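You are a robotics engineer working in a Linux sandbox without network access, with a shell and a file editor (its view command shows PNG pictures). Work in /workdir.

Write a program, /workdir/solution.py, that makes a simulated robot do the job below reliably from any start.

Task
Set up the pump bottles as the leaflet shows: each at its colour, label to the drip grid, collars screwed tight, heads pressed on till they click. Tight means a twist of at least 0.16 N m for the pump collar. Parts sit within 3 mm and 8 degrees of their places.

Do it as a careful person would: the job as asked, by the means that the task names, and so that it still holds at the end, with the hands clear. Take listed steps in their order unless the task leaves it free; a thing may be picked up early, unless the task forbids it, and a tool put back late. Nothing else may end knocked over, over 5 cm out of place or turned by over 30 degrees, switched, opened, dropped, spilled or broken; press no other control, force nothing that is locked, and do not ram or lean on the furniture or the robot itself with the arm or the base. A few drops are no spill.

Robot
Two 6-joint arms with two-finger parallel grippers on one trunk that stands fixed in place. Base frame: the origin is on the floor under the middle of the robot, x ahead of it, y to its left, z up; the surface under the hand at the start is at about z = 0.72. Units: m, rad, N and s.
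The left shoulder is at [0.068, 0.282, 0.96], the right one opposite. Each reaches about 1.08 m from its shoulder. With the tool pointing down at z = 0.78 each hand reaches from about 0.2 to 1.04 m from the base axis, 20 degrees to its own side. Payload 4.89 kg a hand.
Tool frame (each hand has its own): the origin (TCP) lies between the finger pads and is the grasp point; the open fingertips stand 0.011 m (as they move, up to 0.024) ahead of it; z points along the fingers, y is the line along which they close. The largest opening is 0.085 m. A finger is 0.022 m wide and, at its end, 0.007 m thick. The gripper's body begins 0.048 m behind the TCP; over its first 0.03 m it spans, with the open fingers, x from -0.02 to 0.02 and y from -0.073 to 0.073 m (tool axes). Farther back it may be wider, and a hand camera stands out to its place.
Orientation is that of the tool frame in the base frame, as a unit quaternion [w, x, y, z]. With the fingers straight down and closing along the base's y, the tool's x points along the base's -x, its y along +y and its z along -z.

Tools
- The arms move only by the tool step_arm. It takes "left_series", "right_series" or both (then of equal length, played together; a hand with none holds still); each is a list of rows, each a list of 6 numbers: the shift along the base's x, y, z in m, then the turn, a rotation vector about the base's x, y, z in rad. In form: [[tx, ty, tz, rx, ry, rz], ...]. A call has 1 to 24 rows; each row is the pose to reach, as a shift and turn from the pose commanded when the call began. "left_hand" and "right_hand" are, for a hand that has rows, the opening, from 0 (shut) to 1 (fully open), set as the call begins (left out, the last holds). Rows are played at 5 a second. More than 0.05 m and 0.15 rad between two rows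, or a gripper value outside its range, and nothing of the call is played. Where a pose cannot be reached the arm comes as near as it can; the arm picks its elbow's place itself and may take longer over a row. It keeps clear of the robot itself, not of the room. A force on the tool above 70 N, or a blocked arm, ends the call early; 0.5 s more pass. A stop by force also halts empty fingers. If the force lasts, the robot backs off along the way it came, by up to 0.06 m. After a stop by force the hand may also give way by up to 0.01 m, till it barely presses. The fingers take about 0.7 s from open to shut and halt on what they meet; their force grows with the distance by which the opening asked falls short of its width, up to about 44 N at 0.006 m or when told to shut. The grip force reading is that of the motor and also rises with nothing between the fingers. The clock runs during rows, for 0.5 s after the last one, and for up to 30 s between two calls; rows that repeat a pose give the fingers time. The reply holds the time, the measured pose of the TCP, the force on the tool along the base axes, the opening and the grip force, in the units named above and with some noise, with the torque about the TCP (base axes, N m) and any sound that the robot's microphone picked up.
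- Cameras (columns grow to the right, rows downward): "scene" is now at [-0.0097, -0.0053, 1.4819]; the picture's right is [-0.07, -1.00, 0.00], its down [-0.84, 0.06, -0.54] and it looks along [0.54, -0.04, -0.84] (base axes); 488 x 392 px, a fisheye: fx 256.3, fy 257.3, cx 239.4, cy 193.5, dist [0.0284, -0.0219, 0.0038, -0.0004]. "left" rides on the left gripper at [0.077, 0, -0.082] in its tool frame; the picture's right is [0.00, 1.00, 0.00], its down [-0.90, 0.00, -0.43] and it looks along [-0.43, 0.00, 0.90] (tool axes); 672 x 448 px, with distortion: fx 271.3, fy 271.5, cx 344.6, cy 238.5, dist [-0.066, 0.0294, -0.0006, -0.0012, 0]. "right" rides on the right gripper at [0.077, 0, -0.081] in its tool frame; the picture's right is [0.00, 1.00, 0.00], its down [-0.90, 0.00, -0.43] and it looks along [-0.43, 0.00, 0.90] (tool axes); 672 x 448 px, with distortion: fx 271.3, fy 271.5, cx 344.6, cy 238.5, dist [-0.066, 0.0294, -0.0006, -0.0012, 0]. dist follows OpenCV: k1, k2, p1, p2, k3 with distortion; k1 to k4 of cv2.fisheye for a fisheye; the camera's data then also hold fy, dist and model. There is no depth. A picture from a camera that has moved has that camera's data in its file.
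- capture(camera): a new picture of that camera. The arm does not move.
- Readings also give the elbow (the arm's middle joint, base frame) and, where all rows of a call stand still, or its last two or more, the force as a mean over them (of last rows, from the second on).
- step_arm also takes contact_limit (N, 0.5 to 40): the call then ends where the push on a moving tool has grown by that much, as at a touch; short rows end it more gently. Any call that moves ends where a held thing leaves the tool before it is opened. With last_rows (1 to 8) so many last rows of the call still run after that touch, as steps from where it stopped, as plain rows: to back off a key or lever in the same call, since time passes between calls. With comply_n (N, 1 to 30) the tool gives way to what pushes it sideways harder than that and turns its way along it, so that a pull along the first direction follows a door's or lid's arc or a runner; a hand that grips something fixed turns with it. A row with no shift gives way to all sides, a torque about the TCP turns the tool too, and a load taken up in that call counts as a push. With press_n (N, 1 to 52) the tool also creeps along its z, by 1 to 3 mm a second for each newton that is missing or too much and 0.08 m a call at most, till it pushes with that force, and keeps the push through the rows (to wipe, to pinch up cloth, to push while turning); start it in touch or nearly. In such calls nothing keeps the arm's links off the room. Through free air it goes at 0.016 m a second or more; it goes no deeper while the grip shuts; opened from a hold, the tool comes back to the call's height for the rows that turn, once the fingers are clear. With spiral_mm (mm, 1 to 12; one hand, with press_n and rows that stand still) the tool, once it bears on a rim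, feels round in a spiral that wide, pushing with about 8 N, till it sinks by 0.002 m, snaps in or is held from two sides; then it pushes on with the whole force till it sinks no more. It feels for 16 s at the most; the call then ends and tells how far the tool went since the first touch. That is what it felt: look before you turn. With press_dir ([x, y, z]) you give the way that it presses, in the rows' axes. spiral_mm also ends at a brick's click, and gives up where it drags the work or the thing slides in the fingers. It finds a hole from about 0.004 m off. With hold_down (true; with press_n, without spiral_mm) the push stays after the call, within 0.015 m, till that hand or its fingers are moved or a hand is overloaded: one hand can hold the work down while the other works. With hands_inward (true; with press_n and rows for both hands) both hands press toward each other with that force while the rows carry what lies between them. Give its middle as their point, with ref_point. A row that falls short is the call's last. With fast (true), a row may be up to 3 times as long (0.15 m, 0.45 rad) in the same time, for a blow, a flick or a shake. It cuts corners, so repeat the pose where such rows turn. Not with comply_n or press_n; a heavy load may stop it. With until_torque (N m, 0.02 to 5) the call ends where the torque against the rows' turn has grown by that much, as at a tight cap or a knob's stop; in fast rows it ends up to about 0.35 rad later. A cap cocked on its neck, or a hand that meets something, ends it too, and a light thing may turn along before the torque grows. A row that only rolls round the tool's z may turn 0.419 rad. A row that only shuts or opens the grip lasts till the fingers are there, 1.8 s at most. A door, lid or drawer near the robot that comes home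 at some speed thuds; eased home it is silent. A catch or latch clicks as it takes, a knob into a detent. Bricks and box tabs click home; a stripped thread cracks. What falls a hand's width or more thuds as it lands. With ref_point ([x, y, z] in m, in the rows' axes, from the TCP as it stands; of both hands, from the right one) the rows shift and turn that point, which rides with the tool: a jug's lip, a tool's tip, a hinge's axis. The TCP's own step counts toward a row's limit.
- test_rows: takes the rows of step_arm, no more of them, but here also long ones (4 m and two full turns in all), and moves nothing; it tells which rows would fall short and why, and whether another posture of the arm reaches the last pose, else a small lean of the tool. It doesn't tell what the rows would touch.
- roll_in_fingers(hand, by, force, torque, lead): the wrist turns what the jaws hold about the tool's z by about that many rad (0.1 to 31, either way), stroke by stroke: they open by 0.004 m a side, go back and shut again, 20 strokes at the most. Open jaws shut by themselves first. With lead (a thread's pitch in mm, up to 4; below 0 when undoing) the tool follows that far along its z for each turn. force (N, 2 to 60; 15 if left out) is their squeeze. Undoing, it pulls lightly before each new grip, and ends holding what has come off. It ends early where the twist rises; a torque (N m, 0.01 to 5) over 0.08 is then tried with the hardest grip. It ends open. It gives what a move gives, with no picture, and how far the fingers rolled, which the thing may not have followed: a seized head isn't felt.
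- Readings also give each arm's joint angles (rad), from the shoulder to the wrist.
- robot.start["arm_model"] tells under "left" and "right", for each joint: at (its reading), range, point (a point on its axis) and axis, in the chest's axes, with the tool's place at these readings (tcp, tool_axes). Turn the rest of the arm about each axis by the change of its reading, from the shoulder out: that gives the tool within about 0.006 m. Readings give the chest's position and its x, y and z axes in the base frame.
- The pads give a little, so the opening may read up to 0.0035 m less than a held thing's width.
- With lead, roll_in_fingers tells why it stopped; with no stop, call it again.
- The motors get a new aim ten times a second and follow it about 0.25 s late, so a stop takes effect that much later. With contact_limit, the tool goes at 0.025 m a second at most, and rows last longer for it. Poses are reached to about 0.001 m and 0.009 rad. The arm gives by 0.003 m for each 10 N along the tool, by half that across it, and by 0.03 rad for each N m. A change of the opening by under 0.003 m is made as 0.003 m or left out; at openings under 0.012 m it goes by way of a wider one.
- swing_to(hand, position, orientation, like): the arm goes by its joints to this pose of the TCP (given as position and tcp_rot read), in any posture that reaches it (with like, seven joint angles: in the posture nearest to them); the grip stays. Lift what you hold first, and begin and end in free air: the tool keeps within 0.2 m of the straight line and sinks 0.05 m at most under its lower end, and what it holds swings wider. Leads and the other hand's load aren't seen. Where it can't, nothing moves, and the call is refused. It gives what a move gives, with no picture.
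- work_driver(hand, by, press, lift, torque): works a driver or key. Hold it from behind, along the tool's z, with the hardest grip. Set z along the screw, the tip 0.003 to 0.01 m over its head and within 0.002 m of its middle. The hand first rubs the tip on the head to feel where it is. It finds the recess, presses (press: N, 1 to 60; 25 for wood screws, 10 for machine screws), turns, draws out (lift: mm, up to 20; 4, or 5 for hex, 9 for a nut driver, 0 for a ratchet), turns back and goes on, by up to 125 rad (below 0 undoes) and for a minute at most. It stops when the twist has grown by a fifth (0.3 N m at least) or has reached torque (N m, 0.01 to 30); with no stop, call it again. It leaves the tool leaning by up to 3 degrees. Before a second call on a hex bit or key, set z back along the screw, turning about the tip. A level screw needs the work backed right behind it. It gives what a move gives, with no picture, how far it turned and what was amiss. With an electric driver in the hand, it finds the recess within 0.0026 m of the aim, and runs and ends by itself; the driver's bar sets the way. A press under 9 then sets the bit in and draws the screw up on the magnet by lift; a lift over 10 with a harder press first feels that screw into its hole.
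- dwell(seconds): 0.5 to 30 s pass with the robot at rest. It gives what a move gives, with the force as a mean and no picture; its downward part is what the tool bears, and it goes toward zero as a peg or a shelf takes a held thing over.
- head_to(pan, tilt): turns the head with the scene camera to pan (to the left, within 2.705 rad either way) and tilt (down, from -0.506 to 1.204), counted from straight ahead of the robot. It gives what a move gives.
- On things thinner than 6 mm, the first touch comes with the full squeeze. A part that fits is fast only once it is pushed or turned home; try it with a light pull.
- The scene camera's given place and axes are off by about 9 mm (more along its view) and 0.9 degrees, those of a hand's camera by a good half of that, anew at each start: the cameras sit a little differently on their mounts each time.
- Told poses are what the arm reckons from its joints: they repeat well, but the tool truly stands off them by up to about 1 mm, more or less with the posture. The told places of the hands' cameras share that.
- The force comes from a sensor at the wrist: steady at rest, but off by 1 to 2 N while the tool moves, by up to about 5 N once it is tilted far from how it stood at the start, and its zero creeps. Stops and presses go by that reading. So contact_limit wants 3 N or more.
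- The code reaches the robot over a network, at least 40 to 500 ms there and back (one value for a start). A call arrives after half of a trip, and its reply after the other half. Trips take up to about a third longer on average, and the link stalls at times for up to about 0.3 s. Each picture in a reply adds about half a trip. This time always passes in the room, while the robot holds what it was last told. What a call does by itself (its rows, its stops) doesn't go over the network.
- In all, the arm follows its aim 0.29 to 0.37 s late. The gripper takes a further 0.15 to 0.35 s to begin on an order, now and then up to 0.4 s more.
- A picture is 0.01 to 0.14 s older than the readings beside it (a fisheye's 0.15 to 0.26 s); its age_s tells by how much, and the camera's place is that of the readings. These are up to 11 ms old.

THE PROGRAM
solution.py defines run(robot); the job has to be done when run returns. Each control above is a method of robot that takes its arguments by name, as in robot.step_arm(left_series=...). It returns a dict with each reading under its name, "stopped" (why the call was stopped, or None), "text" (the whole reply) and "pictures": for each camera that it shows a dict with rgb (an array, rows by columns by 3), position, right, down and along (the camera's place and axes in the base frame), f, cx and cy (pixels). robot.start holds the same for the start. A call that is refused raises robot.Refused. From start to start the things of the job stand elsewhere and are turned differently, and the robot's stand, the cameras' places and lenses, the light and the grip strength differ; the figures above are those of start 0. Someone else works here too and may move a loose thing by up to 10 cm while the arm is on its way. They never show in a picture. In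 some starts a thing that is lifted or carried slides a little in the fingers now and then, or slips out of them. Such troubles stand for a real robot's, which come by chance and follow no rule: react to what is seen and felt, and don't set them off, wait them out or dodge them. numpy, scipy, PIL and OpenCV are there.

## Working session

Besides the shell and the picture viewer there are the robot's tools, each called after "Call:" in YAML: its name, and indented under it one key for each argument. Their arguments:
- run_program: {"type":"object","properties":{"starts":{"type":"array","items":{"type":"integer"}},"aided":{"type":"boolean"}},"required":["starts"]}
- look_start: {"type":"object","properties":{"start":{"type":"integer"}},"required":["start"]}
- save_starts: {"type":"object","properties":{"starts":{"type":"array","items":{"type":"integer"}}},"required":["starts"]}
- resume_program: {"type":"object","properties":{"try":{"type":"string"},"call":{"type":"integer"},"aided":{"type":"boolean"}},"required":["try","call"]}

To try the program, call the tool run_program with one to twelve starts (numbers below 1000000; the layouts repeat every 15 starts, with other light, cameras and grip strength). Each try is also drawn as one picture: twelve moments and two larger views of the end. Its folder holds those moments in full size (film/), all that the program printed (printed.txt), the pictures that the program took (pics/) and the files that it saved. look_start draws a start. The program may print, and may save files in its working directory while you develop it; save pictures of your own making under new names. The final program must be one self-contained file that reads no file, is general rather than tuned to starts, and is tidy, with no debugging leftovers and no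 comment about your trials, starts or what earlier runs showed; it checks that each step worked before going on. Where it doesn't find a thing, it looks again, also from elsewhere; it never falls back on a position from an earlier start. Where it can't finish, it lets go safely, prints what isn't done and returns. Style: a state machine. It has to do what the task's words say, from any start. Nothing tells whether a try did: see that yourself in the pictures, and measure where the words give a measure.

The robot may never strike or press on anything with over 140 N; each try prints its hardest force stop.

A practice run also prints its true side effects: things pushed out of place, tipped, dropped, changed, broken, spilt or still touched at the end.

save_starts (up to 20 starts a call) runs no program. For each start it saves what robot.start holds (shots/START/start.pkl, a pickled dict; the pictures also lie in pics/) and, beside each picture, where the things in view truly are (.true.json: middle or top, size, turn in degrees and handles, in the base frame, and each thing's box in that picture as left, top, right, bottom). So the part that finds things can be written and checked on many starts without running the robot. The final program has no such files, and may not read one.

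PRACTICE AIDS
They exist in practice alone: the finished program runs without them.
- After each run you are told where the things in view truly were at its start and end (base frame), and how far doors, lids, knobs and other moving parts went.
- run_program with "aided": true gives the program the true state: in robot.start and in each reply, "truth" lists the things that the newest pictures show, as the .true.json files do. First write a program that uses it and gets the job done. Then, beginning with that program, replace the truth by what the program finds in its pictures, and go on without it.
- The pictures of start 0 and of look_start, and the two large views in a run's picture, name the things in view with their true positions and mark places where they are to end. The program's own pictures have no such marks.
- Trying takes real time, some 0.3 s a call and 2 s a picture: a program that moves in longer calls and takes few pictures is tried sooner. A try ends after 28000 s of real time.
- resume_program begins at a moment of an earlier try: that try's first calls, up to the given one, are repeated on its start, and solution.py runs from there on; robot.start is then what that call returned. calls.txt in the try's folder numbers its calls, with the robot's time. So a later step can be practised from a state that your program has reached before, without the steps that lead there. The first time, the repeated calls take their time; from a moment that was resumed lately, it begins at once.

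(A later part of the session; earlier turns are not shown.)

```bash
cd /workdir; ls; wc -l src/*; cat src/d_search.py
```

```text
__pycache__
backup
build.sh
dev
pics
runs
shots
solution.py
src
start0
  263 src/a_geom.py
  156 src/b_shapes.py
  178 src/c_view.py
  288 src/d_search.py
  172 src/e_arm.py
  796 src/f_job.py
 1853 total


# ----------------------------------------------------------------------------------------------
# Finding things: spotted by their colours, then placed by their edges
# ----------------------------------------------------------------------------------------------

RANDOM = np.random.default_rng(0)
FLOORS = (TRAY_Z, TABLE_Z)
QUARTER_TURNS = tuple(Pose().spun(k * np.pi / 2) for k in (1, 2, 3))
BAR_SHIFTS = tuple(Pose((k * BAR_PITCH * MM, 0, 0)) for k in (-2, -1, 1, 2))


def ring(radius, z, count=8):
    angle = np.arange(count) * 2 * np.pi / count
    return [(radius * np.cos(a), radius * np.sin(a), z) for a in angle]


def dots(xs, ys, zs):
    return list(lattice(xs, ys, zs))


class Clue:
    """A feature that is stronger, by about the full amount, at some points of a thing than at others (mm)."""

    def __init__(self, feature, inside, outside, full, needed=True):
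        self.feature, self.least = feature, -np.inf if needed else 0.4
        self.points = np.array(inside + outside) * MM
        self.weights = np.r_[np.ones(len(inside)) / len(inside), -np.ones(len(outside)) / max(len(outside), 1)] / full

    def rate(self, view, origins, yaws):
        c, s = np.cos(yaws)[:, None], np.sin(yaws)[:, None]
        x, y, z = self.points.T
        points = origins[:, None] + np.stack([c * x - s * y, s * x + c * y, 0 * c + z], -1)
        return np.clip(view.feature(self.feature, points) @ self.weights, self.least, 1.5)


@dataclass(eq=False)
class Look:
    """How a thing looks. Its first clue doesn't depend on how it is turned."""
    shape: Shape
    clues: list
    yaws: range         # degrees: the turns that look different
    floors: tuple       # the heights at which it can stand
    support: float      # the share of its edges that must be found
    spacing: float      # how near two of them can stand
    lookalikes: tuple = ()  # other poses, in its own frame, that are easily taken for the true one
    reaches: tuple = (5, 3, 2, 1.5)     # pixels: how far from where it was spotted its edges are sought
    grain: float = 2 * MM   # between the places at which it is sought


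def bottle_look(colour):
    return Look(BOTTLE, [
        Clue(colour, ring(17, 98), ring(42, 98), 0.7),
        Clue("vivid", ring(14, 3), [], 0.8),
        Clue("dark", ring(3, 114, 4), ring(10, 114), 0.3, needed=False),
        Clue(colour, dots((-19, 0, 19), (-19, 19), 98) + dots((-19, 19), 0, 98),
             dots((-28, 28), (-12, 12), 98) + dots((-12, 12), (-28, 28), 98), 0.6),
        Clue("grey", dots((-13, 13), -22.7, (48, 64, 80)), dots((-20, 20), -22.7, (48, 64, 80)), 0.5, needed=False)],
        range(0, 360, 6), FLOORS, 0.5, 40 * MM, QUARTER_TURNS)


TABS = [dots((x - 14, x, x + 14), (1, 3), STAND_TOP) for x in POCKET_X]
STAND_LOOK = Look(STAND, [
    Clue("vivid", ring(2, STAND_TOP, 3), ring(27, STAND_TOP, 6), 0.7),
    *[Clue("vivid", tab, dots((x - 27, x + 27), 2, STAND_TOP) + dots(x, -22, STAND_TOP), 0.8)
      for tab, x in zip(TABS, POCKET_X)],
    Clue("dark", dots(POCKET_X, (22, 42), STAND_TOP), dots(POCKET_X, (-38, -48), STAND_FLOOR), 0.3, needed=False)],
    range(0, 360, 2), (TABLE_Z,), 0.55, 130 * MM, reaches=(8, 5, 3, 2, 1.5))
GRID_LOOK = Look(GRID, [
    Clue("grey", ring(10, 14, 4), ring(45, 14), 0.7),
    Clue("grey", dots(range(-80, 81, 40), (-13, 13), 14), dots(range(-80, 81, 40), (-27, 27), 10), 0.9),
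    *[Clue("grey", dots(side * np.array([86, 90, 93]), (-8, 8), 14),
           dots(side * np.array([98, 101, 105]), (-8, 8), 10), 0.8) for side in (-1, 1)]],
    range(0, 180, 3), FLOORS, 0.55, 100 * MM, BAR_SHIFTS)
INSERT_LOOK = Look(INSERT_TOP, [
    Clue("grey", ring(9, 2), ring(16, 0), 0.8),
    Clue("grey", dots(0, 0, (15, 28)), [], 0.9),
    Clue("dark", ring(16, 0), ring(3, 3, 3) + ring(1, 28, 3), 0.3)], range(1), (RACK_Z,), 0.55, 22 * MM)
COLLAR_LOOK = Look(COLLAR_TOP, [
    Clue("dark", ring(3.5, 17, 4), ring(11.3, 17), 1.4),
    Clue("grey", ring(11.3, 17), ring(23, 10), 0.6)], range(1), FLOORS, 0.6, 28 * MM)
HEAD_LOOK = Look(HEAD, [
    Clue("dark", ring(7, 13, 6), ring(20, 9), 0.7),
    Clue("dark", ring(18, 13, 12), ring(7, 13, 6) + ring(26, 13, 6), -0.3),
    Clue("grey", ring(6, 14, 6), ring(20, 9), 0.7),
    Clue("dark", dots(0, (-17, -21, -25), 13), dots((-8, 8), (-17, -21, -25), 13), 0.6)],
    range(0, 360, 6), FLOORS, 0.68, 20 * MM)
TRAY_LOOK = Look(TRAY, [
    Clue("blue", ring(105, 4, 12), ring(200, 0, 12), 0.8),
    *[Clue("blue", dots(side * 110, (-120, -40, 40, 120), 8), dots(side * 130, (-120, -40, 40, 120), 8), 0.8)
      for side in (-1, 1)],
    Clue("blue", dots((-100, 0, 100), (-130, 130), 8), dots((-100, 0, 100), (-150, 150), 8), 0.8)],
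    range(0, 180, 3), (TABLE_Z,), 0.4, 200 * MM, reaches=(8, 5, 3, 2, 1.5), grain=6 * MM)
LEAFLET_LOOK = Look(LEAFLET, [
    Clue("grey", ring(2, 14, 3), ring(45, 14, 12), 0.5),
    Clue("grey", dots(range(-200, 201, 50), 5, 9), dots(range(-200, 201, 50), -12, 0), 0.9),
    *[Clue("grey", dots(side * 203, 8, 14) + dots(side * 203, 23, 40), dots(side * 222, (5, 20), 0), 0.9)
      for side in (-1, 1)]],
    range(0, 360, 3), (TABLE_Z,), 0.4, 400 * MM, reaches=(8, 5, 3, 2, 1.5), grain=8 * MM)


def standing(pose, spread=4 * MM, height=0.4 * MM):
    """The freedoms of a thing that stands upright."""
    return [slide(EX, spread), slide(EY, spread), slide(EZ, height), swing(EZ, pose.p, 8 * DEG)]


def adrift(pose):
    """The freedoms of a thing as seen by a camera whose own pose is in doubt."""
    return standing(pose, 8 * MM, 8 * MM) + [swing(axis, pose.p, 1 * DEG) for axis in (EX, EY)]


def places(centre, radius, grain, heights):
    offsets = np.arange(-radius, radius, grain)
    points = lattice(offsets, offsets, heights)
    return points[np.hypot(points[:, 0], points[:, 1]) < radius] + (centre[0], centre[1], 0)


def spot(look, view, centre, radius, screens, most=5):
    """The places within a circle at which a picture's colours best suit a thing, with their scores."""
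    origins = places(centre, radius, look.grain, look.floors[0])
    middle = EZ * look.clues[0].points[0, 2]
    origins = origins[view.inside(view.project(origins + middle), 8)]
    yaws, score = np.zeros(len(origins)), np.ones(len(origins))
    for number, clue in enumerate(look.clues):
        if number == 1:
            best = np.argsort(-score)[:3000]
            best = np.repeat(best[view.sees(origins[best] + middle, screens)], len(look.yaws))
            origins, score, yaws = origins[best], score[best], np.resize(look.yaws, len(best)) * DEG
        rating = clue.rate(view, origins, yaws)
        origins, yaws, score = (a[rating > 0.3] for a in (origins, yaws, score * rating))
    spots = []
    while len(score) and len(spots) < most:
        best = score.argmax()
        spots.append((score[best], Pose.upright(*origins[best], yaws[best])))
        apart = np.linalg.norm(origins - origins[best], axis=1) > 15 * MM
        apart |= np.abs(wrap(yaws - yaws[best])) > 150 * DEG
        origins, yaws, score = origins[apart], yaws[apart], score[apart]
    return spots


def distinct(fits, support, shape, spacing):
    """The well supported fits, the surest first, and only one for each thing."""
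    found = []
    for fit in sorted(fits, key=lambda fit: -fit.evidence):
        middle = fit.pose.at(shape.middle)
        if fit.support > support and all(np.linalg.norm(other.pose.at(shape.middle) - middle) > spacing for other in found):
            found.append(fit)
    return found


def find(look, views, centre, radius, screens=(), hints=(), freedoms=standing):
    """All things of one look within a circle, the surest first. Hints are poses to try in any case."""
    def fit(pose):
        return fit_shape(look.shape, pose, views, freedoms(pose), look.reaches, screens)

    fits = []
    spots = sorted((s for view in views for s in spot(look, view, centre, radius, screens)), key=lambda s: -s[0])
    for pose in [*hints, *(pose for _, pose in spots[:16])]:
        if not any(other.pose.distance(pose) < 4 * MM and other.support > look.support + 0.1 for other in fits):
            first = fit(pose)
            if first.evidence > 0:
                best = max([first] + [fit(first.pose @ other) for other in look.lookalikes], key=lambda f: f.evidence)
                if best.count > 40:
                    fits.append(best)
    return distinct(fits, look.support, look.shape, look.spacing)


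@dataclass(eq=False)
class Tumbled:
    """How a thing looks that may have fallen. Angles are in degrees."""
    shape: Shape
    feature: str
    thickness: float
    rests: list         # the ways in which it can lie: how far its axis leans, and its spin about that axis
    lookalikes: tuple
    mirrors: bool = False   # only its upper side shows its own colour
    support: float = 0.74

    @cached_property
    def probes(self):
        """Points within the shape and just around it, from its middle."""
        points = RANDOM.uniform(self.shape.low - 6 * MM, self.shape.high + 6 * MM, (30000, 3))
        depth = self.shape.depth(points)
        return [points[where][:150] - self.shape.middle
                for where in (np.abs(depth - 1.5 * MM) < MM, np.abs(depth + 4 * MM) < 2 * MM)]

    def rate(self, views, middles, turns):
        """How well each pose lies on the thing's colour, or on white, and how little of that colour is left around it."""
        inner, outer = (points @ turns.swapaxes(1, 2) + middles[:, None] for points in self.probes)
        if self.mirrors:
            inner = np.take_along_axis(inner, np.argsort(-inner[..., 2:], 1)[:, :30], 1)
        return sum(1.6 * np.maximum(view.feature(self.feature, inner), 0.7 * view.feature("grey", inner)).mean(1)
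                   - view.feature(self.feature, outer).mean(1) for view in views)

    def climb(self, views, patch, rest):
        """From poses scattered over a patch, vary the best ones less and less; gives a rating and a pose."""
        middles = RANDOM.choice(patch, 500)
        turns = Rotation.from_euler("ZYZ", [(yaw, *rest) for yaw in np.linspace(0, 360, 500)], degrees=True)
        for spread in (1, 0.8, 0.6, 0.4, 0.3, 0.2, 0):
            ratings = self.rate(views, middles, turns.as_matrix())
            best = np.argsort(-ratings)[:10].repeat(15)
            middles = middles[best] + RANDOM.normal(0, spread * self.thickness / 7, (150, 3))
            turns = Rotation.from_rotvec(RANDOM.normal(0, spread * np.array([0.07, 0.07, 0.2]), (150, 3))) * turns[best]
        return ratings.max(), Pose(middles[0], turns[0].as_matrix()) @ Pose(-self.shape.middle)

    def spot(self, views, centre, radius, screens):
        """Poses that suit the patches of its colour that no known thing accounts for."""
        views = [view.without([thing for thing in screens if thing[0] not in (STAND, TRAY, RACK)]) for view in views]
        middles = places(centre, radius, radius / 80, np.arange(TABLE_Z + 7 * MM, RACK_Z, 4 * MM))
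        score = np.sort([view.patchiness(self.feature, middles, self.thickness) for view in views], 0)[:-1].sum(0)
        middles = middles[np.argsort(-score)[:40000]]
        for shape, pose in screens:
            middles = middles[shape.depth(pose.local(middles)) < -4 * MM]
        spots = []
        for _ in range(8):
            near = np.linalg.norm(middles - middles[:1], axis=1) < np.linalg.norm(self.shape.high - self.shape.middle)
            patch, middles = middles[near], middles[~near]
            spots += [self.climb(views, patch[:len(patch) // 4 + 1], rest) for rest in self.rests if len(patch)]
        return [pose for _, pose in sorted(spots, key=lambda rated: -rated[0])[:12]]

    def freedoms(self, pose):
        slides = [slide(axis, 3 * MM) for axis in np.eye(3)]
        return slides + [swing(axis, pose.at(self.shape.middle), 8 * DEG) for axis in pose.R.T]

    def fit(self, pose, views, screens, reaches=(5, 3, 2, 1.5)):
        return fit_shape(self.shape, pose, views, self.freedoms(pose), reaches, screens)

    def settle(self, fit, views, screens):
        """Try poses near a fit, and those that look like it, for as long as that brings a gain."""
        last = -np.inf
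        while fit.evidence > last + 8:
            last = fit.evidence
            poses = [fit.pose.twisted(nudge) for nudge in RANDOM.normal(0, 1.5, (8, 6)) @ self.freedoms(fit.pose)]
            poses += [fit.pose @ other for other in self.lookalikes]
            middle = Pose(self.shape.middle)
            poses += [(fit.pose @ middle).spun(angle * DEG) @ middle.inverse() for angle in range(30, 360, 30)]
            fit = max([fit] + [self.fit(pose, views, screens) for pose in poses], key=lambda other: other.evidence)
        return fit

    def rests_on(self, pose, things):
        """Whether it touches a floor or one of these things."""
        skin = pose.at(self.shape.skin)
        gaps = [-shape.depth(other.local(skin)).max() for shape, other in things]
        return -8 * MM < min(gaps + [skin[:, 2].min() - TRAY_Z]) < 4 * MM

    def find(self, views, centre, radius, screens, hints=()):
        poses = (*hints, *self.spot(views, centre, radius, screens))
        fits = sorted((self.fit(pose, views, screens, (8, 5, 3, 2, 1.5)) for pose in poses), key=lambda fit: -fit.evidence)
        fits = [self.settle(fit, views, screens) for fit in fits[:4]]
        return distinct([fit for fit in fits if self.rests_on(fit.pose, screens)], self.support, self.shape, self.thickness)


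def upturned(shape):
    """A thing's pose, in its own frame, when turned on its head about its y axis."""
    return Pose(EZ * shape.high[2], turn(EY * np.pi))


def bottle_tumbled(colour):
    return Tumbled(BOTTLE, colour, 45 * MM, [(0, 0), (70, 0), (90, 0), (110, 0)], QUARTER_TURNS)


GRID_TUMBLED = Tumbled(GRID, "grey", 36 * MM, [(0, 0), (12, 0), (15, 90)], BAR_SHIFTS)
INSERT_TUMBLED = Tumbled(INSERT, "grey", 16 * MM, [(40, 0), (65, 0), (83, 0), (97, 0), (115, 0)], ())
COLLAR_TUMBLED = Tumbled(COLLAR, "grey", 28 * MM, [(0, 0), (90, 0), (180, 0)], (upturned(COLLAR),), mirrors=True)
HEAD_TUMBLED = Tumbled(HEAD, "grey", 20 * MM, [(0, 0), (90, 16), (90, 164), (180, 0)], (upturned(HEAD),))


def calibrate_mount(views, stand):
    """Correct the views' mount so that the stand shows in one place from all of them; gives the stand's fit."""
    spread = np.array([5 * MM, 5 * MM, 9 * MM, DEG, DEG, DEG])
    marks = np.array(dots((-100, 0, 100), 55, STAND_TOP) + dots((-100, 100), -55, STAND_FLOOR)) * MM
    sightings = [(view, view.project(fit.pose.at(marks))) for view in views
                 for fit in find(STAND_LOOK, [view], stand.p, 40 * MM, freedoms=adrift)[:1] if fit.support > 0.7]
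    if len(sightings) < 3:
        return Fit(stand, 0, 0.0)

    def poses(x):
        return Pose(x[:3], turn(x[3:6])), stand.shifted((x[6], x[7], 0)).spun(x[8])

    def misses(x):
        mount, placed = poses(x)
        return np.r_[np.ravel([view.project(placed.at(marks), view.told @ mount) - seen for view, seen in sightings]),
                     x[:6] / spread]

    mount, stand = poses(least_squares(misses, np.zeros(9), loss="soft_l1", x_scale=0.01).x)
    for view in views:
        view.camera = view.told @ mount
    return fit_shape(STAND, stand, views, standing(stand), (3, 2, 1.5, 1.5), mount_spread=spread)
```

```bash
cd /workdir; cat src/a_geom.py src/b_shapes.py
```

```text
"""Sets up the pump bottles in their stand: drip grid, bottles, inserts, collars and heads.

The left arm does the work and finds everything with its own camera. Things are spotted by their
colours and placed by fitting their known shapes to the edges in the pictures.
"""

import enum
import itertools
from collections import Counter
from copy import copy
from dataclasses import dataclass, replace
from functools import cached_property, lru_cache

import cv2
import numpy as np
from scipy.optimize import least_squares
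from scipy.spatial.distance import cdist
from scipy.spatial.transform import Rotation

MM = 0.001
DEG = np.pi / 180
EX, EY, EZ = np.eye(3)


# ----------------------------------------------------------------------------------------------
# Geometry
# ----------------------------------------------------------------------------------------------

def unit(v):
    return v / np.maximum(np.linalg.norm(v, axis=-1, keepdims=True), 1e-12)


def turn(vector):
    return cv2.Rodrigues(np.asarray(vector, float))[0]


def turn_of(matrix):
    return Rotation.from_matrix(matrix).as_rotvec()


def ramp(value, low, high):
    return np.clip((value - low) / (high - low), 0, 1)


def wrap(angle, period=2 * np.pi):
    return (angle + period / 2) % period - period / 2


def lattice(xs, ys, zs):
    return np.stack(np.meshgrid(xs, ys, zs), -1).reshape(-1, 3).astype(float)


class Pose:
    """A rigid frame: origin p and axes R (columns)."""

    def __init__(self, p=(0, 0, 0), R=np.eye(3)):
        self.p, self.R = np.array(p, float), np.array(R, float)

    @staticmethod
    def upright(x, y, z, yaw=0.0):
        return Pose((x, y, z), turn(EZ * yaw))

    def __matmul__(self, other):
        return Pose(self.at(other.p), self.R @ other.R)

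    def inverse(self):
        return Pose(-self.p @ self.R, self.R.T)

    def at(self, local):
        return np.asarray(local, float) @ self.R.T + self.p

    def local(self, points):
        return (np.asarray(points, float) - self.p) @ self.R

    def shifted(self, shift):
        return Pose(self.p + shift, self.R)

    def raised(self, height):
        return self.shifted(EZ * height)

    def spun(self, angle):
        """Turned about the vertical through its own origin."""
        return Pose(self.p, turn(EZ * angle) @ self.R)

    def twisted(self, twist):
        """Moved by a twist: the shift of the base's origin, then a rotation vector."""
        spin, at = twist[3:], self.p
        return Pose(at + twist[:3] + np.cross(spin, at), turn(spin) @ self.R)

    @property
    def yaw(self):
        return np.arctan2(self.R[1, 0] - self.R[0, 1], self.R[0, 0] + self.R[1, 1])

    @property
    def lean(self):
        return np.arccos(np.clip(self.R[2, 2], -1, 1))

    def distance(self, other):
        return np.linalg.norm(self.p - other.p)

    def level_distance(self, other):
        return np.linalg.norm(self.p[:2] - other.p[:2])

    def angle(self, other):
        return np.linalg.norm(turn_of(self.R @ other.R.T))


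def slide(direction, spread):
    """A freedom of a fit: a shift along a direction, with its expected spread."""
    return np.r_[direction, 0, 0, 0] * spread


def swing(axis, pivot, spread):
    """A freedom of a fit: a turn about an axis through a pivot, with its expected spread."""
    return np.r_[np.cross(pivot, axis), axis] * spread


# ----------------------------------------------------------------------------------------------
# Shapes: edges to look for, and solids that hide them (given in mm)
# ----------------------------------------------------------------------------------------------

class Shape:
    def __init__(self, spacing=2.0):
        self.spacing = spacing * MM             # between the points of an edge
        self.grain = max(spacing, 4) * MM       # between the points of its skin
        self.points, self.tangents, self.facings = np.zeros((3, 0, 3))
        self.radii = np.zeros(0)
        self.solids, self.hollows = [], []
        self.low, self.high = np.full(3, np.inf), np.full(3, -np.inf)

    def _add(self, points, tangents, radius=0.0, facing=(0, 0, 0)):
        self.points = np.vstack([self.points, points])
        self.tangents = np.vstack([self.tangents, np.broadcast_to(tangents, points.shape)])
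        self.facings = np.vstack([self.facings, np.broadcast_to(facing, points.shape)])
        self.radii = np.r_[self.radii, np.full(len(points), radius)]

    def line(self, a, b, radius=0.0, facing=(0, 0, 0)):
        """A sharp edge or, with a radius, the outlines of a rod (of its quarter that faces one way)."""
        a, b = np.array(a) * MM, np.array(b) * MM
        n = max(1, int(np.linalg.norm(b - a) / self.spacing + 0.37))
        points = a + np.outer((np.arange(n) + 1) / (n + 1), b - a)
        for side in ((1, -1) if radius else (0,)):
            self._add(points, unit(b - a), side * radius * MM, facing)

    def rectangle(self, middle, a, b, trim=1.0):
        middle, a, b = (np.array(v, float) for v in (middle, a, b))
        for along, across in ((a, b), (b, a)):
            along = along - unit(along) * trim
            for side in (-1, 1):
                self.line(middle + side * across - along, middle + side * across + along)

    def circle(self, z, radius, rounding=0.0, upward=1):
        """A sharp circular edge or, with a rounding, the outlines of the rounded upper or lower edge of a drum."""
        n = max(16, 4 * int(1.57 * radius * MM / self.spacing + 0.63))
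        angle = (np.arange(n) + 0.5) * 2 * np.pi / n
        outward = np.c_[np.cos(angle), np.sin(angle), np.zeros(n)]
        points = (outward * (radius - rounding) + EZ * (z - upward * rounding)) * MM
        for side in ((1, -1) if rounding else (0,)):
            self._add(points, np.cross(EZ, outward), side * rounding * MM, abs(side) * unit(outward + EZ * upward))

    def _solid(self, depth, low, high, hollow):
        (self.hollows if hollow else self.solids).append(depth)
        if not hollow:
            self.low, self.high = np.minimum(self.low, low), np.maximum(self.high, high)

    def block(self, low, high, rounding=0.0, hollow=False):
        low, high, r = np.array(low) * MM, np.array(high) * MM, rounding * MM

        def depth(p):
            q = np.abs(p - (low + high) / 2) - (high - low) / 2 + r
            return r - np.linalg.norm(np.maximum(q, 0), axis=-1) - np.minimum(q.max(-1), 0)
        self._solid(depth, low, high, hollow)

    def rounded_block(self, low, high, rounding):
        """A solid block with its outline."""
        self.block(low, high, rounding)
        middle, half = np.add(low, high) / 2, np.subtract(high, low) / 2 - rounding
        for axis, first, second in itertools.product(range(3), (-1, 1), (-1, 1)):
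            facing, along = np.roll([0, first, second], axis), np.eye(3)[axis]
            self.line(middle + (facing - along) * half, middle + (facing + along) * half, rounding, unit(facing))

    def drum(self, z0, z1, radius, rounding=0.0, hollow=False):
        z0, z1, radius, r = z0 * MM, z1 * MM, radius * MM, rounding * MM

        def depth(p):
            a = np.hypot(p[..., 0], p[..., 1]) - radius + r
            b = np.abs(p[..., 2] - (z0 + z1) / 2) - (z1 - z0) / 2 + r
            return r - np.hypot(np.maximum(a, 0), np.maximum(b, 0)) - np.minimum(np.maximum(a, b), 0)
        self._solid(depth, (-radius, -radius, z0), (radius, radius, z1), hollow)

    def rounded_drum(self, z0, z1, radius, rounding):
        """A solid drum with its outline."""
        self.drum(z0, z1, radius, rounding)
        self.circle(z0, radius, rounding, -1)
        self.circle(z1, radius, rounding, 1)
        self.line((0, 0, z0 + rounding), (0, 0, z1 - rounding), radius)

    def wedge(self, low, high):
        """The half of a block that lies under the slope from its lower front edge to its upper back edge."""
        low, high = np.array(low) * MM, np.array(high) * MM
        self.block(low / MM, high / MM)
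        self.hollows.append(lambda p: (p - low) @ unit(np.cross(EX, high - low)))

    def depth(self, points):
        """How deep points lie inside the shape; below zero, how far outside."""
        depth = np.max([solid(points) for solid in self.solids], axis=0)
        for hollow in self.hollows:
            depth = np.minimum(depth, -hollow(points))
        return depth

    @property
    def middle(self):
        return (self.low + self.high) / 2

    @cached_property
    def skin(self):
        """Points spread over the shape's surface."""
        points = lattice(*(np.linspace(a, b, int((b - a) / self.grain) + 2) for a, b in zip(self.low, self.high)))
        return points[np.abs(self.depth(points) - self.grain / 4) < self.grain / 2]

    def edges(self, eye):
        """The edge points that show from a point of the shape's own frame, and their directions."""
        sight = eye - self.points
        sight = sight - self.tangents * np.sum(sight * self.tangents, 1, keepdims=True)
        sine = np.clip(np.abs(self.radii) / np.linalg.norm(sight, axis=1), 0, 1)[:, None]
        aside = np.cross(self.tangents, unit(sight)) * np.sign(self.radii)[:, None]
        outward = aside * np.sqrt(1 - sine ** 2) + unit(sight) * sine
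        points = self.points + np.abs(self.radii)[:, None] * outward
        shown = np.sum((outward - 0.7 * self.facings) * self.facings, 1) >= 0
        shown &= ~self.hides(points, eye, -0.15 * MM)
        return points[shown], self.tangents[shown]

    def hides(self, points, eye, margin):
        """Which points have this shape, grown by a margin, between them and the eye."""
        ray = eye - points
        ray = np.where(np.abs(ray) < 1e-9, 1e-9, ray)
        pad = max(margin, 0)
        a, b = (self.low - pad - points) / ray, (self.high + pad - points) / ray
        near, far = np.maximum(np.minimum(a, b).max(1), 0), np.minimum(np.maximum(a, b).min(1), 1)
        crossing = np.flatnonzero(near < far)
        steps = near[crossing, None] + (far - near)[crossing, None] * np.linspace(0, 1, 28) ** 1.6
        depth = self.depth(points[crossing, None] + steps[..., None] * ray[crossing, None])
        hidden = np.zeros(len(points), bool)
        hidden[crossing] = depth.max(1) > -margin
        return hidden


class Assembly:
    """Shapes that move as one, each with its pose in their common frame."""

    def __init__(self, parts):
        self.parts = parts

    def edges(self, eye):
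        edges = [shape.edges(place.local(eye)) for shape, place in self.parts]
        points = np.vstack([place.at(points) for (_, place), (points, _) in zip(self.parts, edges)])
        tangents = np.vstack([tangents @ place.R.T for (_, place), (_, tangents) in zip(self.parts, edges)])
        owners = np.repeat(np.arange(len(edges)), [len(points) for points, _ in edges])
        shown = np.ones(len(points), bool)
        for number, (shape, place) in enumerate(self.parts):
            others = shown & (owners != number)
            shown[others] = ~shape.hides(place.local(points[others]), place.local(eye), 0.6 * MM)
        return points[shown], tangents[shown]


# ----------------------------------------------------------------------------------------------
# The things of the job. Each stands on its frame's origin; label, spout and grid face its -y.
# ----------------------------------------------------------------------------------------------

TABLE_Z = 0.720
TRAY_Z = TABLE_Z + 4 * MM
RACK_Z = TABLE_Z + 93 * MM
POCKET_X = (-75.0, 0.0, 75.0)
POCKET_Y = 32.15
GRID_Y = -43.0
STAND_FLOOR = 12.0
STAND_TOP = 40.0
BAR_PITCH = 9.32
BOTTLE_HEIGHT = 114.0
COLLAR_SEAT, THREAD_START = 102.0, 110.8
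HEAD_SEAT, STEM_TOP = 136.0, 145.0
THREAD_LEAD = 3 * MM / (2 * np.pi)
RACK_SPAN = 130.0
COLOURS = ("teal", "orange", "purple")


def stand_shape():
    s = Shape(4)
    s.block((-117, -2, 0), (117, 69, STAND_TOP))
    s.block((-117, -68.7, 0), (117, 69, STAND_FLOOR))
    s.block((-100.5, GRID_Y - 23.5, 0), (100.5, GRID_Y + 23.5, 16.6))
    s.block((-95.8, GRID_Y - 18.8, STAND_FLOOR), (95.8, GRID_Y + 18.8, 30), hollow=True)
    for x in POCKET_X:
        s.block((x - 23.2, POCKET_Y - 23.2, STAND_FLOOR), (x + 23.2, POCKET_Y + 23.2, 60), hollow=True)
        s.rectangle((x, POCKET_Y, STAND_TOP), (23.2, 0, 0), (0, 23.2, 0))
        s.rectangle((x, 1.87, STAND_TOP + 0.2), (20, 0, 0), (0, 4.27, 0))
        s.line((x - 19, -2.4, 24.4), (x + 19, -2.4, 24.4))
        for side in (-20, 20):
            s.line((x + side, -2.4, 24.4), (x + side, -2.4, STAND_TOP))
    s.line((-117, 69, STAND_TOP), (117, 69, STAND_TOP))
    for side in (-117, 117):
        s.line((side, -2, STAND_TOP), (side, 69, STAND_TOP))
        s.line((side, -68.7, STAND_FLOOR), (side, -2, STAND_FLOOR))
    s.rectangle((0, GRID_Y, 16.6), (95.8, 0, 0), (0, 18.8, 0))
    s.rectangle((0, GRID_Y, 16.6), (100.5, 0, 0), (0, 23.5, 0))
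    return s


def grid_shape():
    s = Shape(6)
    s.rounded_block((-95, -18, 0), (95, 18, 14), 1.0)
    for x in np.arange(-9, 10) * BAR_PITCH:
        s.rectangle((x, 0, 14), (2.25, 0, 0), (0, 16, 0))
    return s


def bottle_shape():
    s = Shape(3)
    s.rounded_block((-22.55, -22.55, 0), (22.55, 22.55, 98.2), 5.4)
    s.rectangle((0, -22.7, 64), (16.6, 0, 0), (0, 0, 21.15))
    s.spacing = 1.5 * MM
    s.drum(97, BOTTLE_HEIGHT, 12)
    s.drum(98, 120, 8, hollow=True)
    s.circle(BOTTLE_HEIGHT, 8)
    s.circle(BOTTLE_HEIGHT - 0.3, 12)
    s.line((0, 0, 100), (0, 0, 113), 12)
    return s


def insert_shape(whole=True):
    """Its origin is under the flange, where it hangs in the rack or in a bottle."""
    s = Shape(1.5)
    for bottom, top, radius in ((0, 3, 12), (0, 17, 7), (14, 31, 3.5), (-29, 2, 7.25), (-84, -26, 2.3)):
        if whole or bottom >= 0:
            s.rounded_drum(bottom, top, radius, 1)
    return s


def collar_shape(whole=True):
    """Its side mirrors what is around it, so an upright one is best placed by its top alone."""
    s = Shape(1.5)
    s.drum(0, 17, 15.15)
    s.drum(-1, 30, 7.3, hollow=True)
    s.circle(17, 15.15)
    s.circle(17, 7.3)
    if whole:
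        s.drum(0, 16, 16.1)
        s.drum(-1, 15, 12.6, hollow=True)
        s.circle(0, 16.1)
        s.circle(0, 12.6)
    return s


def head_shape():
    s = Shape(1.5)
    s.drum(0, 17, 10.35, 1.25)
    s.circle(17, 10.35, 1.25, 1)
    s.circle(0, 10.35, 0.5, -1)
    s.line((0, 0, 0), (0, 0, 15.75), 10.35)
    s.block((-2.8, -27, 10.4), (2.8, 0, 16), 2.8)
    s.line((0, -11, 13.2), (0, -23.5, 13.2), 2.8)
    s.line((0, -24, 12.9), (0, -27.5, 10.25), 2.8)
    s.line((-2.5, -28.4, 10.25), (2.5, -28.4, 10.25))
    return s


def rack_shape():
    """The bridge in which the inserts hang; its origin is on its top."""
    s = Shape()
    s.block((-95, -18, -12), (95, 18, -1.5))
    for side in (-91, 91):
        s.block((side - 4, -18, -89), (side + 4, 18, -1.5))
    return s


def tray_shape():
    """Its rim."""
    s = Shape(4)
    s.block((-120, -140, 0), (120, 140, 15.5))
    s.block((-116, -136, -5), (116, 136, 40), hollow=True)
    s.rectangle((0, 0, 15.7), (120, 0, 0), (0, 140, 0), trim=12)
    return s


def leaflet_shape():
    """A card that leans back; its origin is under its foot."""
    s = Shape(10)
    s.wedge((-210, 0, 0), (210, 153, 265))
    s.rectangle((0, 76.5, 133.5), (210, 0, 0), (0, 76.5, 131.5))
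    return s


def fingertip(opening):
    """How far the fingertips stand ahead of the TCP at this opening."""
    link = 57.15 * MM
    return 24.3 * MM - link + np.sqrt(link ** 2 - (opening / 2 - 5.2 * MM) ** 2)


@lru_cache
def gripper_shape(opening, with_camera=False):
    """In the tool's frame."""
    s = Shape()
    if with_camera:
        s.block((30, -25, -115), (100, 25, -65))
    half, tip = opening / 2 / MM, fingertip(opening) / MM
    for side in (-1, 1):
        for width, inner, outer, back, front in ((11, half, half + 7.5, tip - 38, tip),
                                                 (8, half + 1, half + 13.5, tip - 50, tip - 7),
                                                 (19, half + 2, half + 17, tip - 60, tip - 42),
                                                 (19, min(half + 2, half / 2 + 9), 70, tip - 100, tip - 54)):
            s.block((-width, min(side * inner, side * outer), back), (width, max(side * inner, side * outer), front))
    s.block((-30, -40, -130), (30, 40, -68))
    return s


STAND, RACK, TRAY, LEAFLET = stand_shape(), rack_shape(), tray_shape(), leaflet_shape()
GRID, BOTTLE, HEAD = grid_shape(), bottle_shape(), head_shape()
INSERT, INSERT_TOP = insert_shape(), insert_shape(whole=False)
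COLLAR, COLLAR_TOP = collar_shape(), collar_shape(whole=False)
```

```bash
cd /workdir; cat src/c_view.py src/e_arm.py
```

```text
# ----------------------------------------------------------------------------------------------
# Pictures, and fitting shapes to their edges
# ----------------------------------------------------------------------------------------------

def told_pose(picture):
    axes = np.column_stack([picture["right"], picture["down"], picture["along"]])
    return Pose(picture["position"], Rotation.from_matrix(axes).as_matrix())


class View:
    """A picture of a hand camera. The mount is the camera's true pose in its told pose."""

    def __init__(self, picture, mount, screens=()):
        self.rgb = np.asarray(picture["rgb"], np.float32)
        gain = np.clip(195 / max(np.percentile(self.rgb.mean(-1), 90), 1), 1, 3)
        self.smooth = cv2.GaussianBlur(self.rgb * np.float32(gain), (0, 0), 0.6)
        self.told = told_pose(picture)
        self.camera = self.told @ mount
        self.focal = np.array([picture["f"], picture["fy"]])
        self.centre = np.array([picture["cx"], picture["cy"]])
        self.dist = np.array(picture["dist"], float)
        self.size = np.array(self.rgb.shape[1::-1])
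        self.screens = list(screens)

    @property
    def mount(self):
        return self.told.inverse() @ self.camera

    @cached_property
    def features(self):
        """Maps of how teal, purple, orange, blue, colourless and dark the picture is."""
        level = np.log(self.smooth + 8)
        red, blue = level[..., 0] - level[..., 1], level[..., 2] - level[..., 1]
        maps = {"teal": ramp(-red - np.maximum(blue, 0), 0.18, 0.5),
                "purple": ramp(np.minimum(2 * red, blue), 0.12, 0.32),
                "orange": ramp(np.minimum(1.5 * red, -blue), 0.42, 0.58),
                "blue": ramp(np.minimum(-red, 1.3 * blue), 0.08, 0.18),
                "grey": 1 - ramp(np.hypot(red, blue), 0.1, 0.25),
                "dark": -level.mean(-1)}
        maps["vivid"] = np.max([maps[colour] for colour in COLOURS], axis=0)
        return maps

    def feature(self, name, points):
        return self.sample(self.project(points), self.features[name])

    def without(self, things):
        """This view with nothing counted as grey where these things or its own screens show."""
        kept = np.ones(self.rgb.shape[:2], np.float32)
        for shape, pose in (*self.screens, *things):
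            points = pose.at(shape.skin)
            points = points[self.inside(self.project(points), -20)]
            radii = self.focal[0] * shape.grain / np.linalg.norm(points - self.camera.p, axis=1)
            for pixel, radius in zip(np.rint(self.project(points)).astype(int).tolist(), radii):
                cv2.circle(kept, pixel, round(radius), 0, cv2.FILLED)
        view = copy(self)
        view.features = {**self.features, "grey": kept * self.features["grey"]}
        return view

    def patchiness(self, name, points, size):
        """How much a feature stands out at these points as a patch of about this size."""
        spread = size * self.focal[0] / (self.camera.p[2] - points[:, 2].mean())
        inner, outer = (cv2.GaussianBlur(self.features[name], (0, 0), share * spread) for share in (0.3, 1.0))
        pixels = self.project(points)
        return self.sample(pixels, inner - outer) * self.inside(pixels)

    def project(self, points, camera=None):
        local = (camera or self.camera).local(points)
        xy = np.clip(local[..., :2] / np.maximum(local[..., 2:], 1e-4), -3, 3)
        x, y = xy[..., 0], xy[..., 1]
        k1, k2, p1, p2, k3 = self.dist
        r2 = x * x + y * y
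        gain = 1 + r2 * (k1 + r2 * (k2 + r2 * k3))
        bent = np.stack([x * gain + 2 * p1 * x * y + p2 * (r2 + 2 * x * x),
                         y * gain + 2 * p2 * x * y + p1 * (r2 + 2 * y * y)], -1)
        return bent * self.focal + self.centre

    def inside(self, pixels, border=3):
        return np.all((pixels >= border) & (pixels <= self.size - 1 - border), axis=-1)

    def sample(self, pixels, image=None):
        image = self.smooth if image is None else image
        flat = np.asarray(pixels, np.float32).reshape(-1, 2)
        padded = np.resize(flat, (len(flat) // 1024 + 1, 1024, 2))
        values = cv2.remap(image, padded, None, cv2.INTER_LINEAR, borderMode=cv2.BORDER_REPLICATE)
        return values.reshape(-1, *image.shape[2:])[:len(flat)].reshape(*pixels.shape[:-1], *image.shape[2:])

    def sees(self, points, screens=()):
        """Which points lie in the picture with none of the known things before them."""
        seen = self.inside(self.project(points))
        for shape, pose in (*self.screens, *screens):
            seen &= ~shape.hides(pose.local(points), pose.local(self.camera.p), 1.2 * MM)
        return seen

    def outline(self, shape, pose, screens=()):
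        """The shape's visible edge points (own frame), their pixels and the edges' normals there."""
        points, tangents = shape.edges(pose.local(self.camera.p))
        keep = self.sees(pose.at(points), screens)
        points, tangents = points[keep], tangents[keep]
        pixels = self.project(pose.at(points))
        along = unit(self.project(pose.at(points + tangents * 1e-4)) - pixels)
        return points, pixels, along[:, ::-1] * (1, -1)

    def find_edges(self, pixels, normals, reach):
        """Offset of the best edge within reach of each pixel along its normal, and its strength."""
        offsets = np.arange(-reach - 1.5, reach + 1.6, 0.5)
        along = normals[:, ::-1] * (1, -1)
        line = pixels[:, None] + offsets[:, None] * normals[:, None]
        profile = sum(self.sample(line + side * along[:, None]) for side in (-1.2, 0, 1.2)) / 3
        slope = np.linalg.norm(profile[:, 2:] - profile[:, :-2], axis=-1)
        before, here, after = slope[:, :-2], slope[:, 1:-1], slope[:, 2:]
        offsets = offsets[2:-2]
        worth = np.where((here >= before) & (here > after), np.sqrt(here), 0) * np.exp(-0.7 * (offsets / reach) ** 2)
        best = np.arange(len(pixels)), worth.argmax(1)
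        curve = np.minimum(before[best] - 2 * here[best] + after[best], -1e-6)
        found = offsets[best[1]] + 0.25 * (before[best] - after[best]) / curve
        strength = np.where(worth[best] > 0, here[best], 0)
        return np.where(strength > 0, found, 0), strength


@dataclass
class Fit:
    """Outcome of a fit: the pose, how many edge points were expected and the share that was found."""
    pose: Pose
    count: int
    support: float

    @property
    def evidence(self):
        return self.count * (self.support - 0.35)


def fit_shape(shape, pose, views, freedoms, reaches=(5, 3, 2, 1.5), screens=(), mount_spread=None):
    """Move a shape within its freedoms until its edges lie on those of the pictures.

    With mount_spread the camera's mount is fitted along with it and the views are updated.
    """
    freedoms = np.array(freedoms)
    n = len(freedoms)
    amounts = np.zeros(n + (0 if mount_spread is None else 6))
    first_mount = views[0].mount

    def poses(x):
        if mount_spread is None:
            return pose.twisted(x[:n] @ freedoms), first_mount
        change = x[n:] * mount_spread
        return pose.twisted(x[:n] @ freedoms), first_mount @ Pose(change[:3], turn(change[3:]))

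    def misses(x, matches):
        placed, mount = poses(x)
        return np.concatenate([np.sum((view.project(placed.at(points), view.told @ mount) - found) * normals, 1)
                               for view, points, normals, found in matches])

    for reach in reaches:
        matches, strengths = [], []
        for view in views:
            points, pixels, normals = view.outline(shape, poses(amounts)[0], screens)
            if len(points):
                offsets, strength = view.find_edges(pixels, normals, reach)
                matches.append((view, points, normals, pixels + offsets[:, None] * normals))
                strengths.append(strength)
        if not matches:
            return Fit(pose, 0, 0.0)
        strength = np.concatenate(strengths)
        trust = np.clip((strength - 3) / 20, 0, 1)
        miss = misses(amounts, matches)
        slopes = np.column_stack([(misses(amounts + 1e-3 * e, matches) - miss) / 1e-3 for e in np.eye(len(amounts))])
        step = np.zeros(len(amounts))
        for scale in reach * np.array([0.8, 0.6, 0.4, 0.3, 0.25, 0.25]):
            weights = trust / (1 + ((miss + slopes @ step) / scale) ** 2) ** 2
            step = -np.linalg.solve(slopes.T * weights @ slopes + np.eye(len(step)), slopes.T * weights @ miss + amounts)
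        amounts = amounts + step
        if mount_spread is not None:
            for view in views:
                view.camera = view.told @ poses(amounts)[1]
    found = (np.abs(misses(amounts, matches)) < 0.8) & (strength > 7)
    return Fit(poses(amounts)[0], len(found), found.mean())


# ----------------------------------------------------------------------------------------------
# The arms
# ----------------------------------------------------------------------------------------------

FULL_OPENING = 0.085
SHOULDER = np.array([0.06, 0.42, 0.96])     # where the first two axes of the left arm meet
LONGEST_STRETCH = 0.803
JOINT_RADIUS = 0.065
GIVE = 0.5 * MM                             # how far the arm yields to a newton along the tool


def tool_axes(heading, tilt=0.0):
    """The tool pointing down, then leant by tilt toward a heading; its camera trails behind."""
    return turn(EZ * heading) @ turn(-EY * tilt) @ np.diag([-1.0, 1.0, -1.0])


class Posture:
    """How the left arm stands for a pose of its tool."""

    def __init__(self, tool):
        along = tool.R[:, 2]
        wrist = tool.p - along * 0.242
        x, y, _ = wrist - SHOULDER
        self.bearing = np.arctan2(y, x) + np.arcsin(min(0.134 / np.hypot(x, y), 1))
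        across = turn(EZ * self.bearing) @ EY
        link = unit(np.cross(along, across))
        bend = wrist - 0.1 * link
        self.joints = np.array([tool.p - along * 0.17, wrist, bend, bend + 0.127 * across])
        self.stretch = np.linalg.norm(np.cross(bend - SHOULDER, across))    # of upper arm and forearm
        self.roll = np.arctan2(-link @ tool.R[:, 1], -link @ tool.R[:, 0])  # of the wrist's last joint
        self.possible = self.stretch < LONGEST_STRETCH and abs(self.roll) < 2.8 and abs(along @ across) < 0.9


def reachable(tool, rise):
    """Whether the arm reaches a pose, and one that much higher."""
    return Posture(tool).possible and Posture(tool.raised(rise)).possible


def within_reach(tool):
    """The pose, drawn toward the shoulder as far as the arm's length demands."""
    for _ in range(100):
        if Posture(tool).stretch < LONGEST_STRETCH:
            break
        tool = tool.shifted(unit((SHOULDER - tool.p) * (1, 1, 0)) * 4 * MM)
    return tool


def backed(tool, height):
    """The pose that much higher on the line along which the open fingers come and go."""
    way = EZ - tool.R[:, 2]
    return tool.shifted(way * height / way[2])


class Stopped(Exception):
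    """A move ended early that was not meant to."""


class Arm:
    def __init__(self, robot, side):
        self.robot, self.side = robot, side
        self.reply = robot.start
        self.pose = self.measured()
        self.mount = Pose()
        self.told_mounts = []
        self._note_camera(robot.start["pictures"][side])

    def reading(self, name):
        return np.array(self.reply[f"{self.side}_{name}"])

    def measured(self):
        w, x, y, z = self.reading("tcp_rot")
        return Pose(self.reading("position"), Rotation.from_quat([x, y, z, w]).as_matrix())

    @property
    def opening(self):
        return float(self.reading("opening"))

    @property
    def wrist(self):
        return self.reading("joint angles")[-1]

    @property
    def push(self):
        return self.reading("ft_force")[2]

    @property
    def twist(self):
        return self.reading("ft_torque")[2]

    @property
    def heard_click(self):
        sounds = [line for line in self.reply["text"].splitlines() if "heard" in line]
        return any("snap" in line or "click" in line for line in sounds)

    def _note_camera(self, picture):
        """Average the camera's told place on the tool; it then gives the tool's pose with less noise."""
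        told = told_pose(picture)
        self.told_mounts.append(self.measured().inverse() @ told)
        turns = Rotation.from_matrix([m.R for m in self.told_mounts])
        self.told_mount = Pose(np.median([m.p for m in self.told_mounts], 0), turns.mean().as_matrix())
        self.pose = told @ self.told_mount.inverse()

    def look(self):
        picture = self.robot.capture(camera=self.side)["pictures"][self.side]
        self._note_camera(picture)
        return View(picture, self.mount, [(gripper_shape(round(self.opening, 4)), self.pose)])

    def vantage(self, point, heading, tilt, distance):
        """The tool's pose from which the camera sees a point from this far, clear of the fingers."""
        axes = tool_axes(heading, tilt)
        camera = Pose(R=axes) @ self.told_mount
        return within_reach(Pose(point - camera.at(unit(np.array([0, -0.14, 1])) * distance), axes))

    def step(self, rows, opening=None, **options):
        """One call with rows that count from the pose commanded last; tells whether they ran to their end."""
        options[f"{self.side}_series"] = np.asarray(rows, float).tolist()
        if opening is not None:
            options[f"{self.side}_hand"] = float(np.clip(opening / FULL_OPENING, 0, 1))
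        self.reply = self.robot.step_arm(**options)
        self.pose = self.measured()
        if self.reply["stopped"] and not options.keys() & {"contact_limit", "until_torque", "press_n"}:
            raise Stopped(self.reply["stopped"])
        return not self.reply["stopped"]

    def rest(self, rows=3, **options):
        return self.step(np.zeros((rows, 6)), **options)

    def set_fingers(self, opening):
        self.rest(1, opening=opening)

    def move(self, *goals, stride=0.04, rest=2, **options):
        """Go through the goals in straight lines, a stride for each row, and rest at the last."""
        poses, start = [], self.pose
        for goal in goals:
            spin = turn_of(goal.R @ start.R.T)
            n = int(max(start.distance(goal) / stride, np.linalg.norm(spin) / 0.125)) + 1
            poses += [Pose(start.p + (goal.p - start.p) * k / n, turn(spin * k / n) @ start.R) for k in range(1, n + 1)]
            start = goal
        poses += [start] * rest
        for first in range(0, len(poses), 24):
            batch = poses[first:first + 24]
            if not self.step([np.r_[p.p - self.pose.p, turn_of(p.R @ self.pose.R.T)] for p in batch], **options):
                return False
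            if self.pose.distance(batch[-1]) < 1.5 * MM:
                self.pose = batch[-1]
        return True

    def travel(self, goal, height, **options):
        """Go to a pose by way of a height, turning the way that the wrist's range allows."""
        start, end = (within_reach(p.raised(max(height - p.p[2], 0))) for p in (self.pose, goal))
        first, last = Posture(start), Posture(end)
        spin = last.roll - first.roll + wrap(last.bearing - first.bearing)
        lean = turn_of(end.spun(-spin).R @ start.R.T)
        shares = np.linspace(0, 1, int(abs(spin) / 1.2) + 2)
        way = [Pose(start.p + (end.p - start.p) * k, turn(lean * k) @ start.R).spun(spin * k) for k in shares]
        self.move(*map(within_reach, way), goal, **options)
        if self.pose.distance(goal) > 10 * MM:
            raise Stopped("the arm fell short")

    def roll(self, angle, rise=0.0, pace=0.4, **options):
        """Turn the upright tool about its axis in one call, rising evenly."""
        n = int(np.ceil(abs(angle) / pace - 1e-6)) or 1
        shares = np.minimum(np.arange(1, min(n + 2, 24) + 1) / n, 1)
        return self.step(np.outer(shares, (0, 0, rise, 0, 0, angle)), **options)

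    def ease(self, free_push):
        """Back off until the tool no longer bears on what is under it."""
        for _ in range(3):
            if self.push - free_push > 2:
                self.move(self.pose.raised(0.9 * GIVE * (self.push - free_push)))
```

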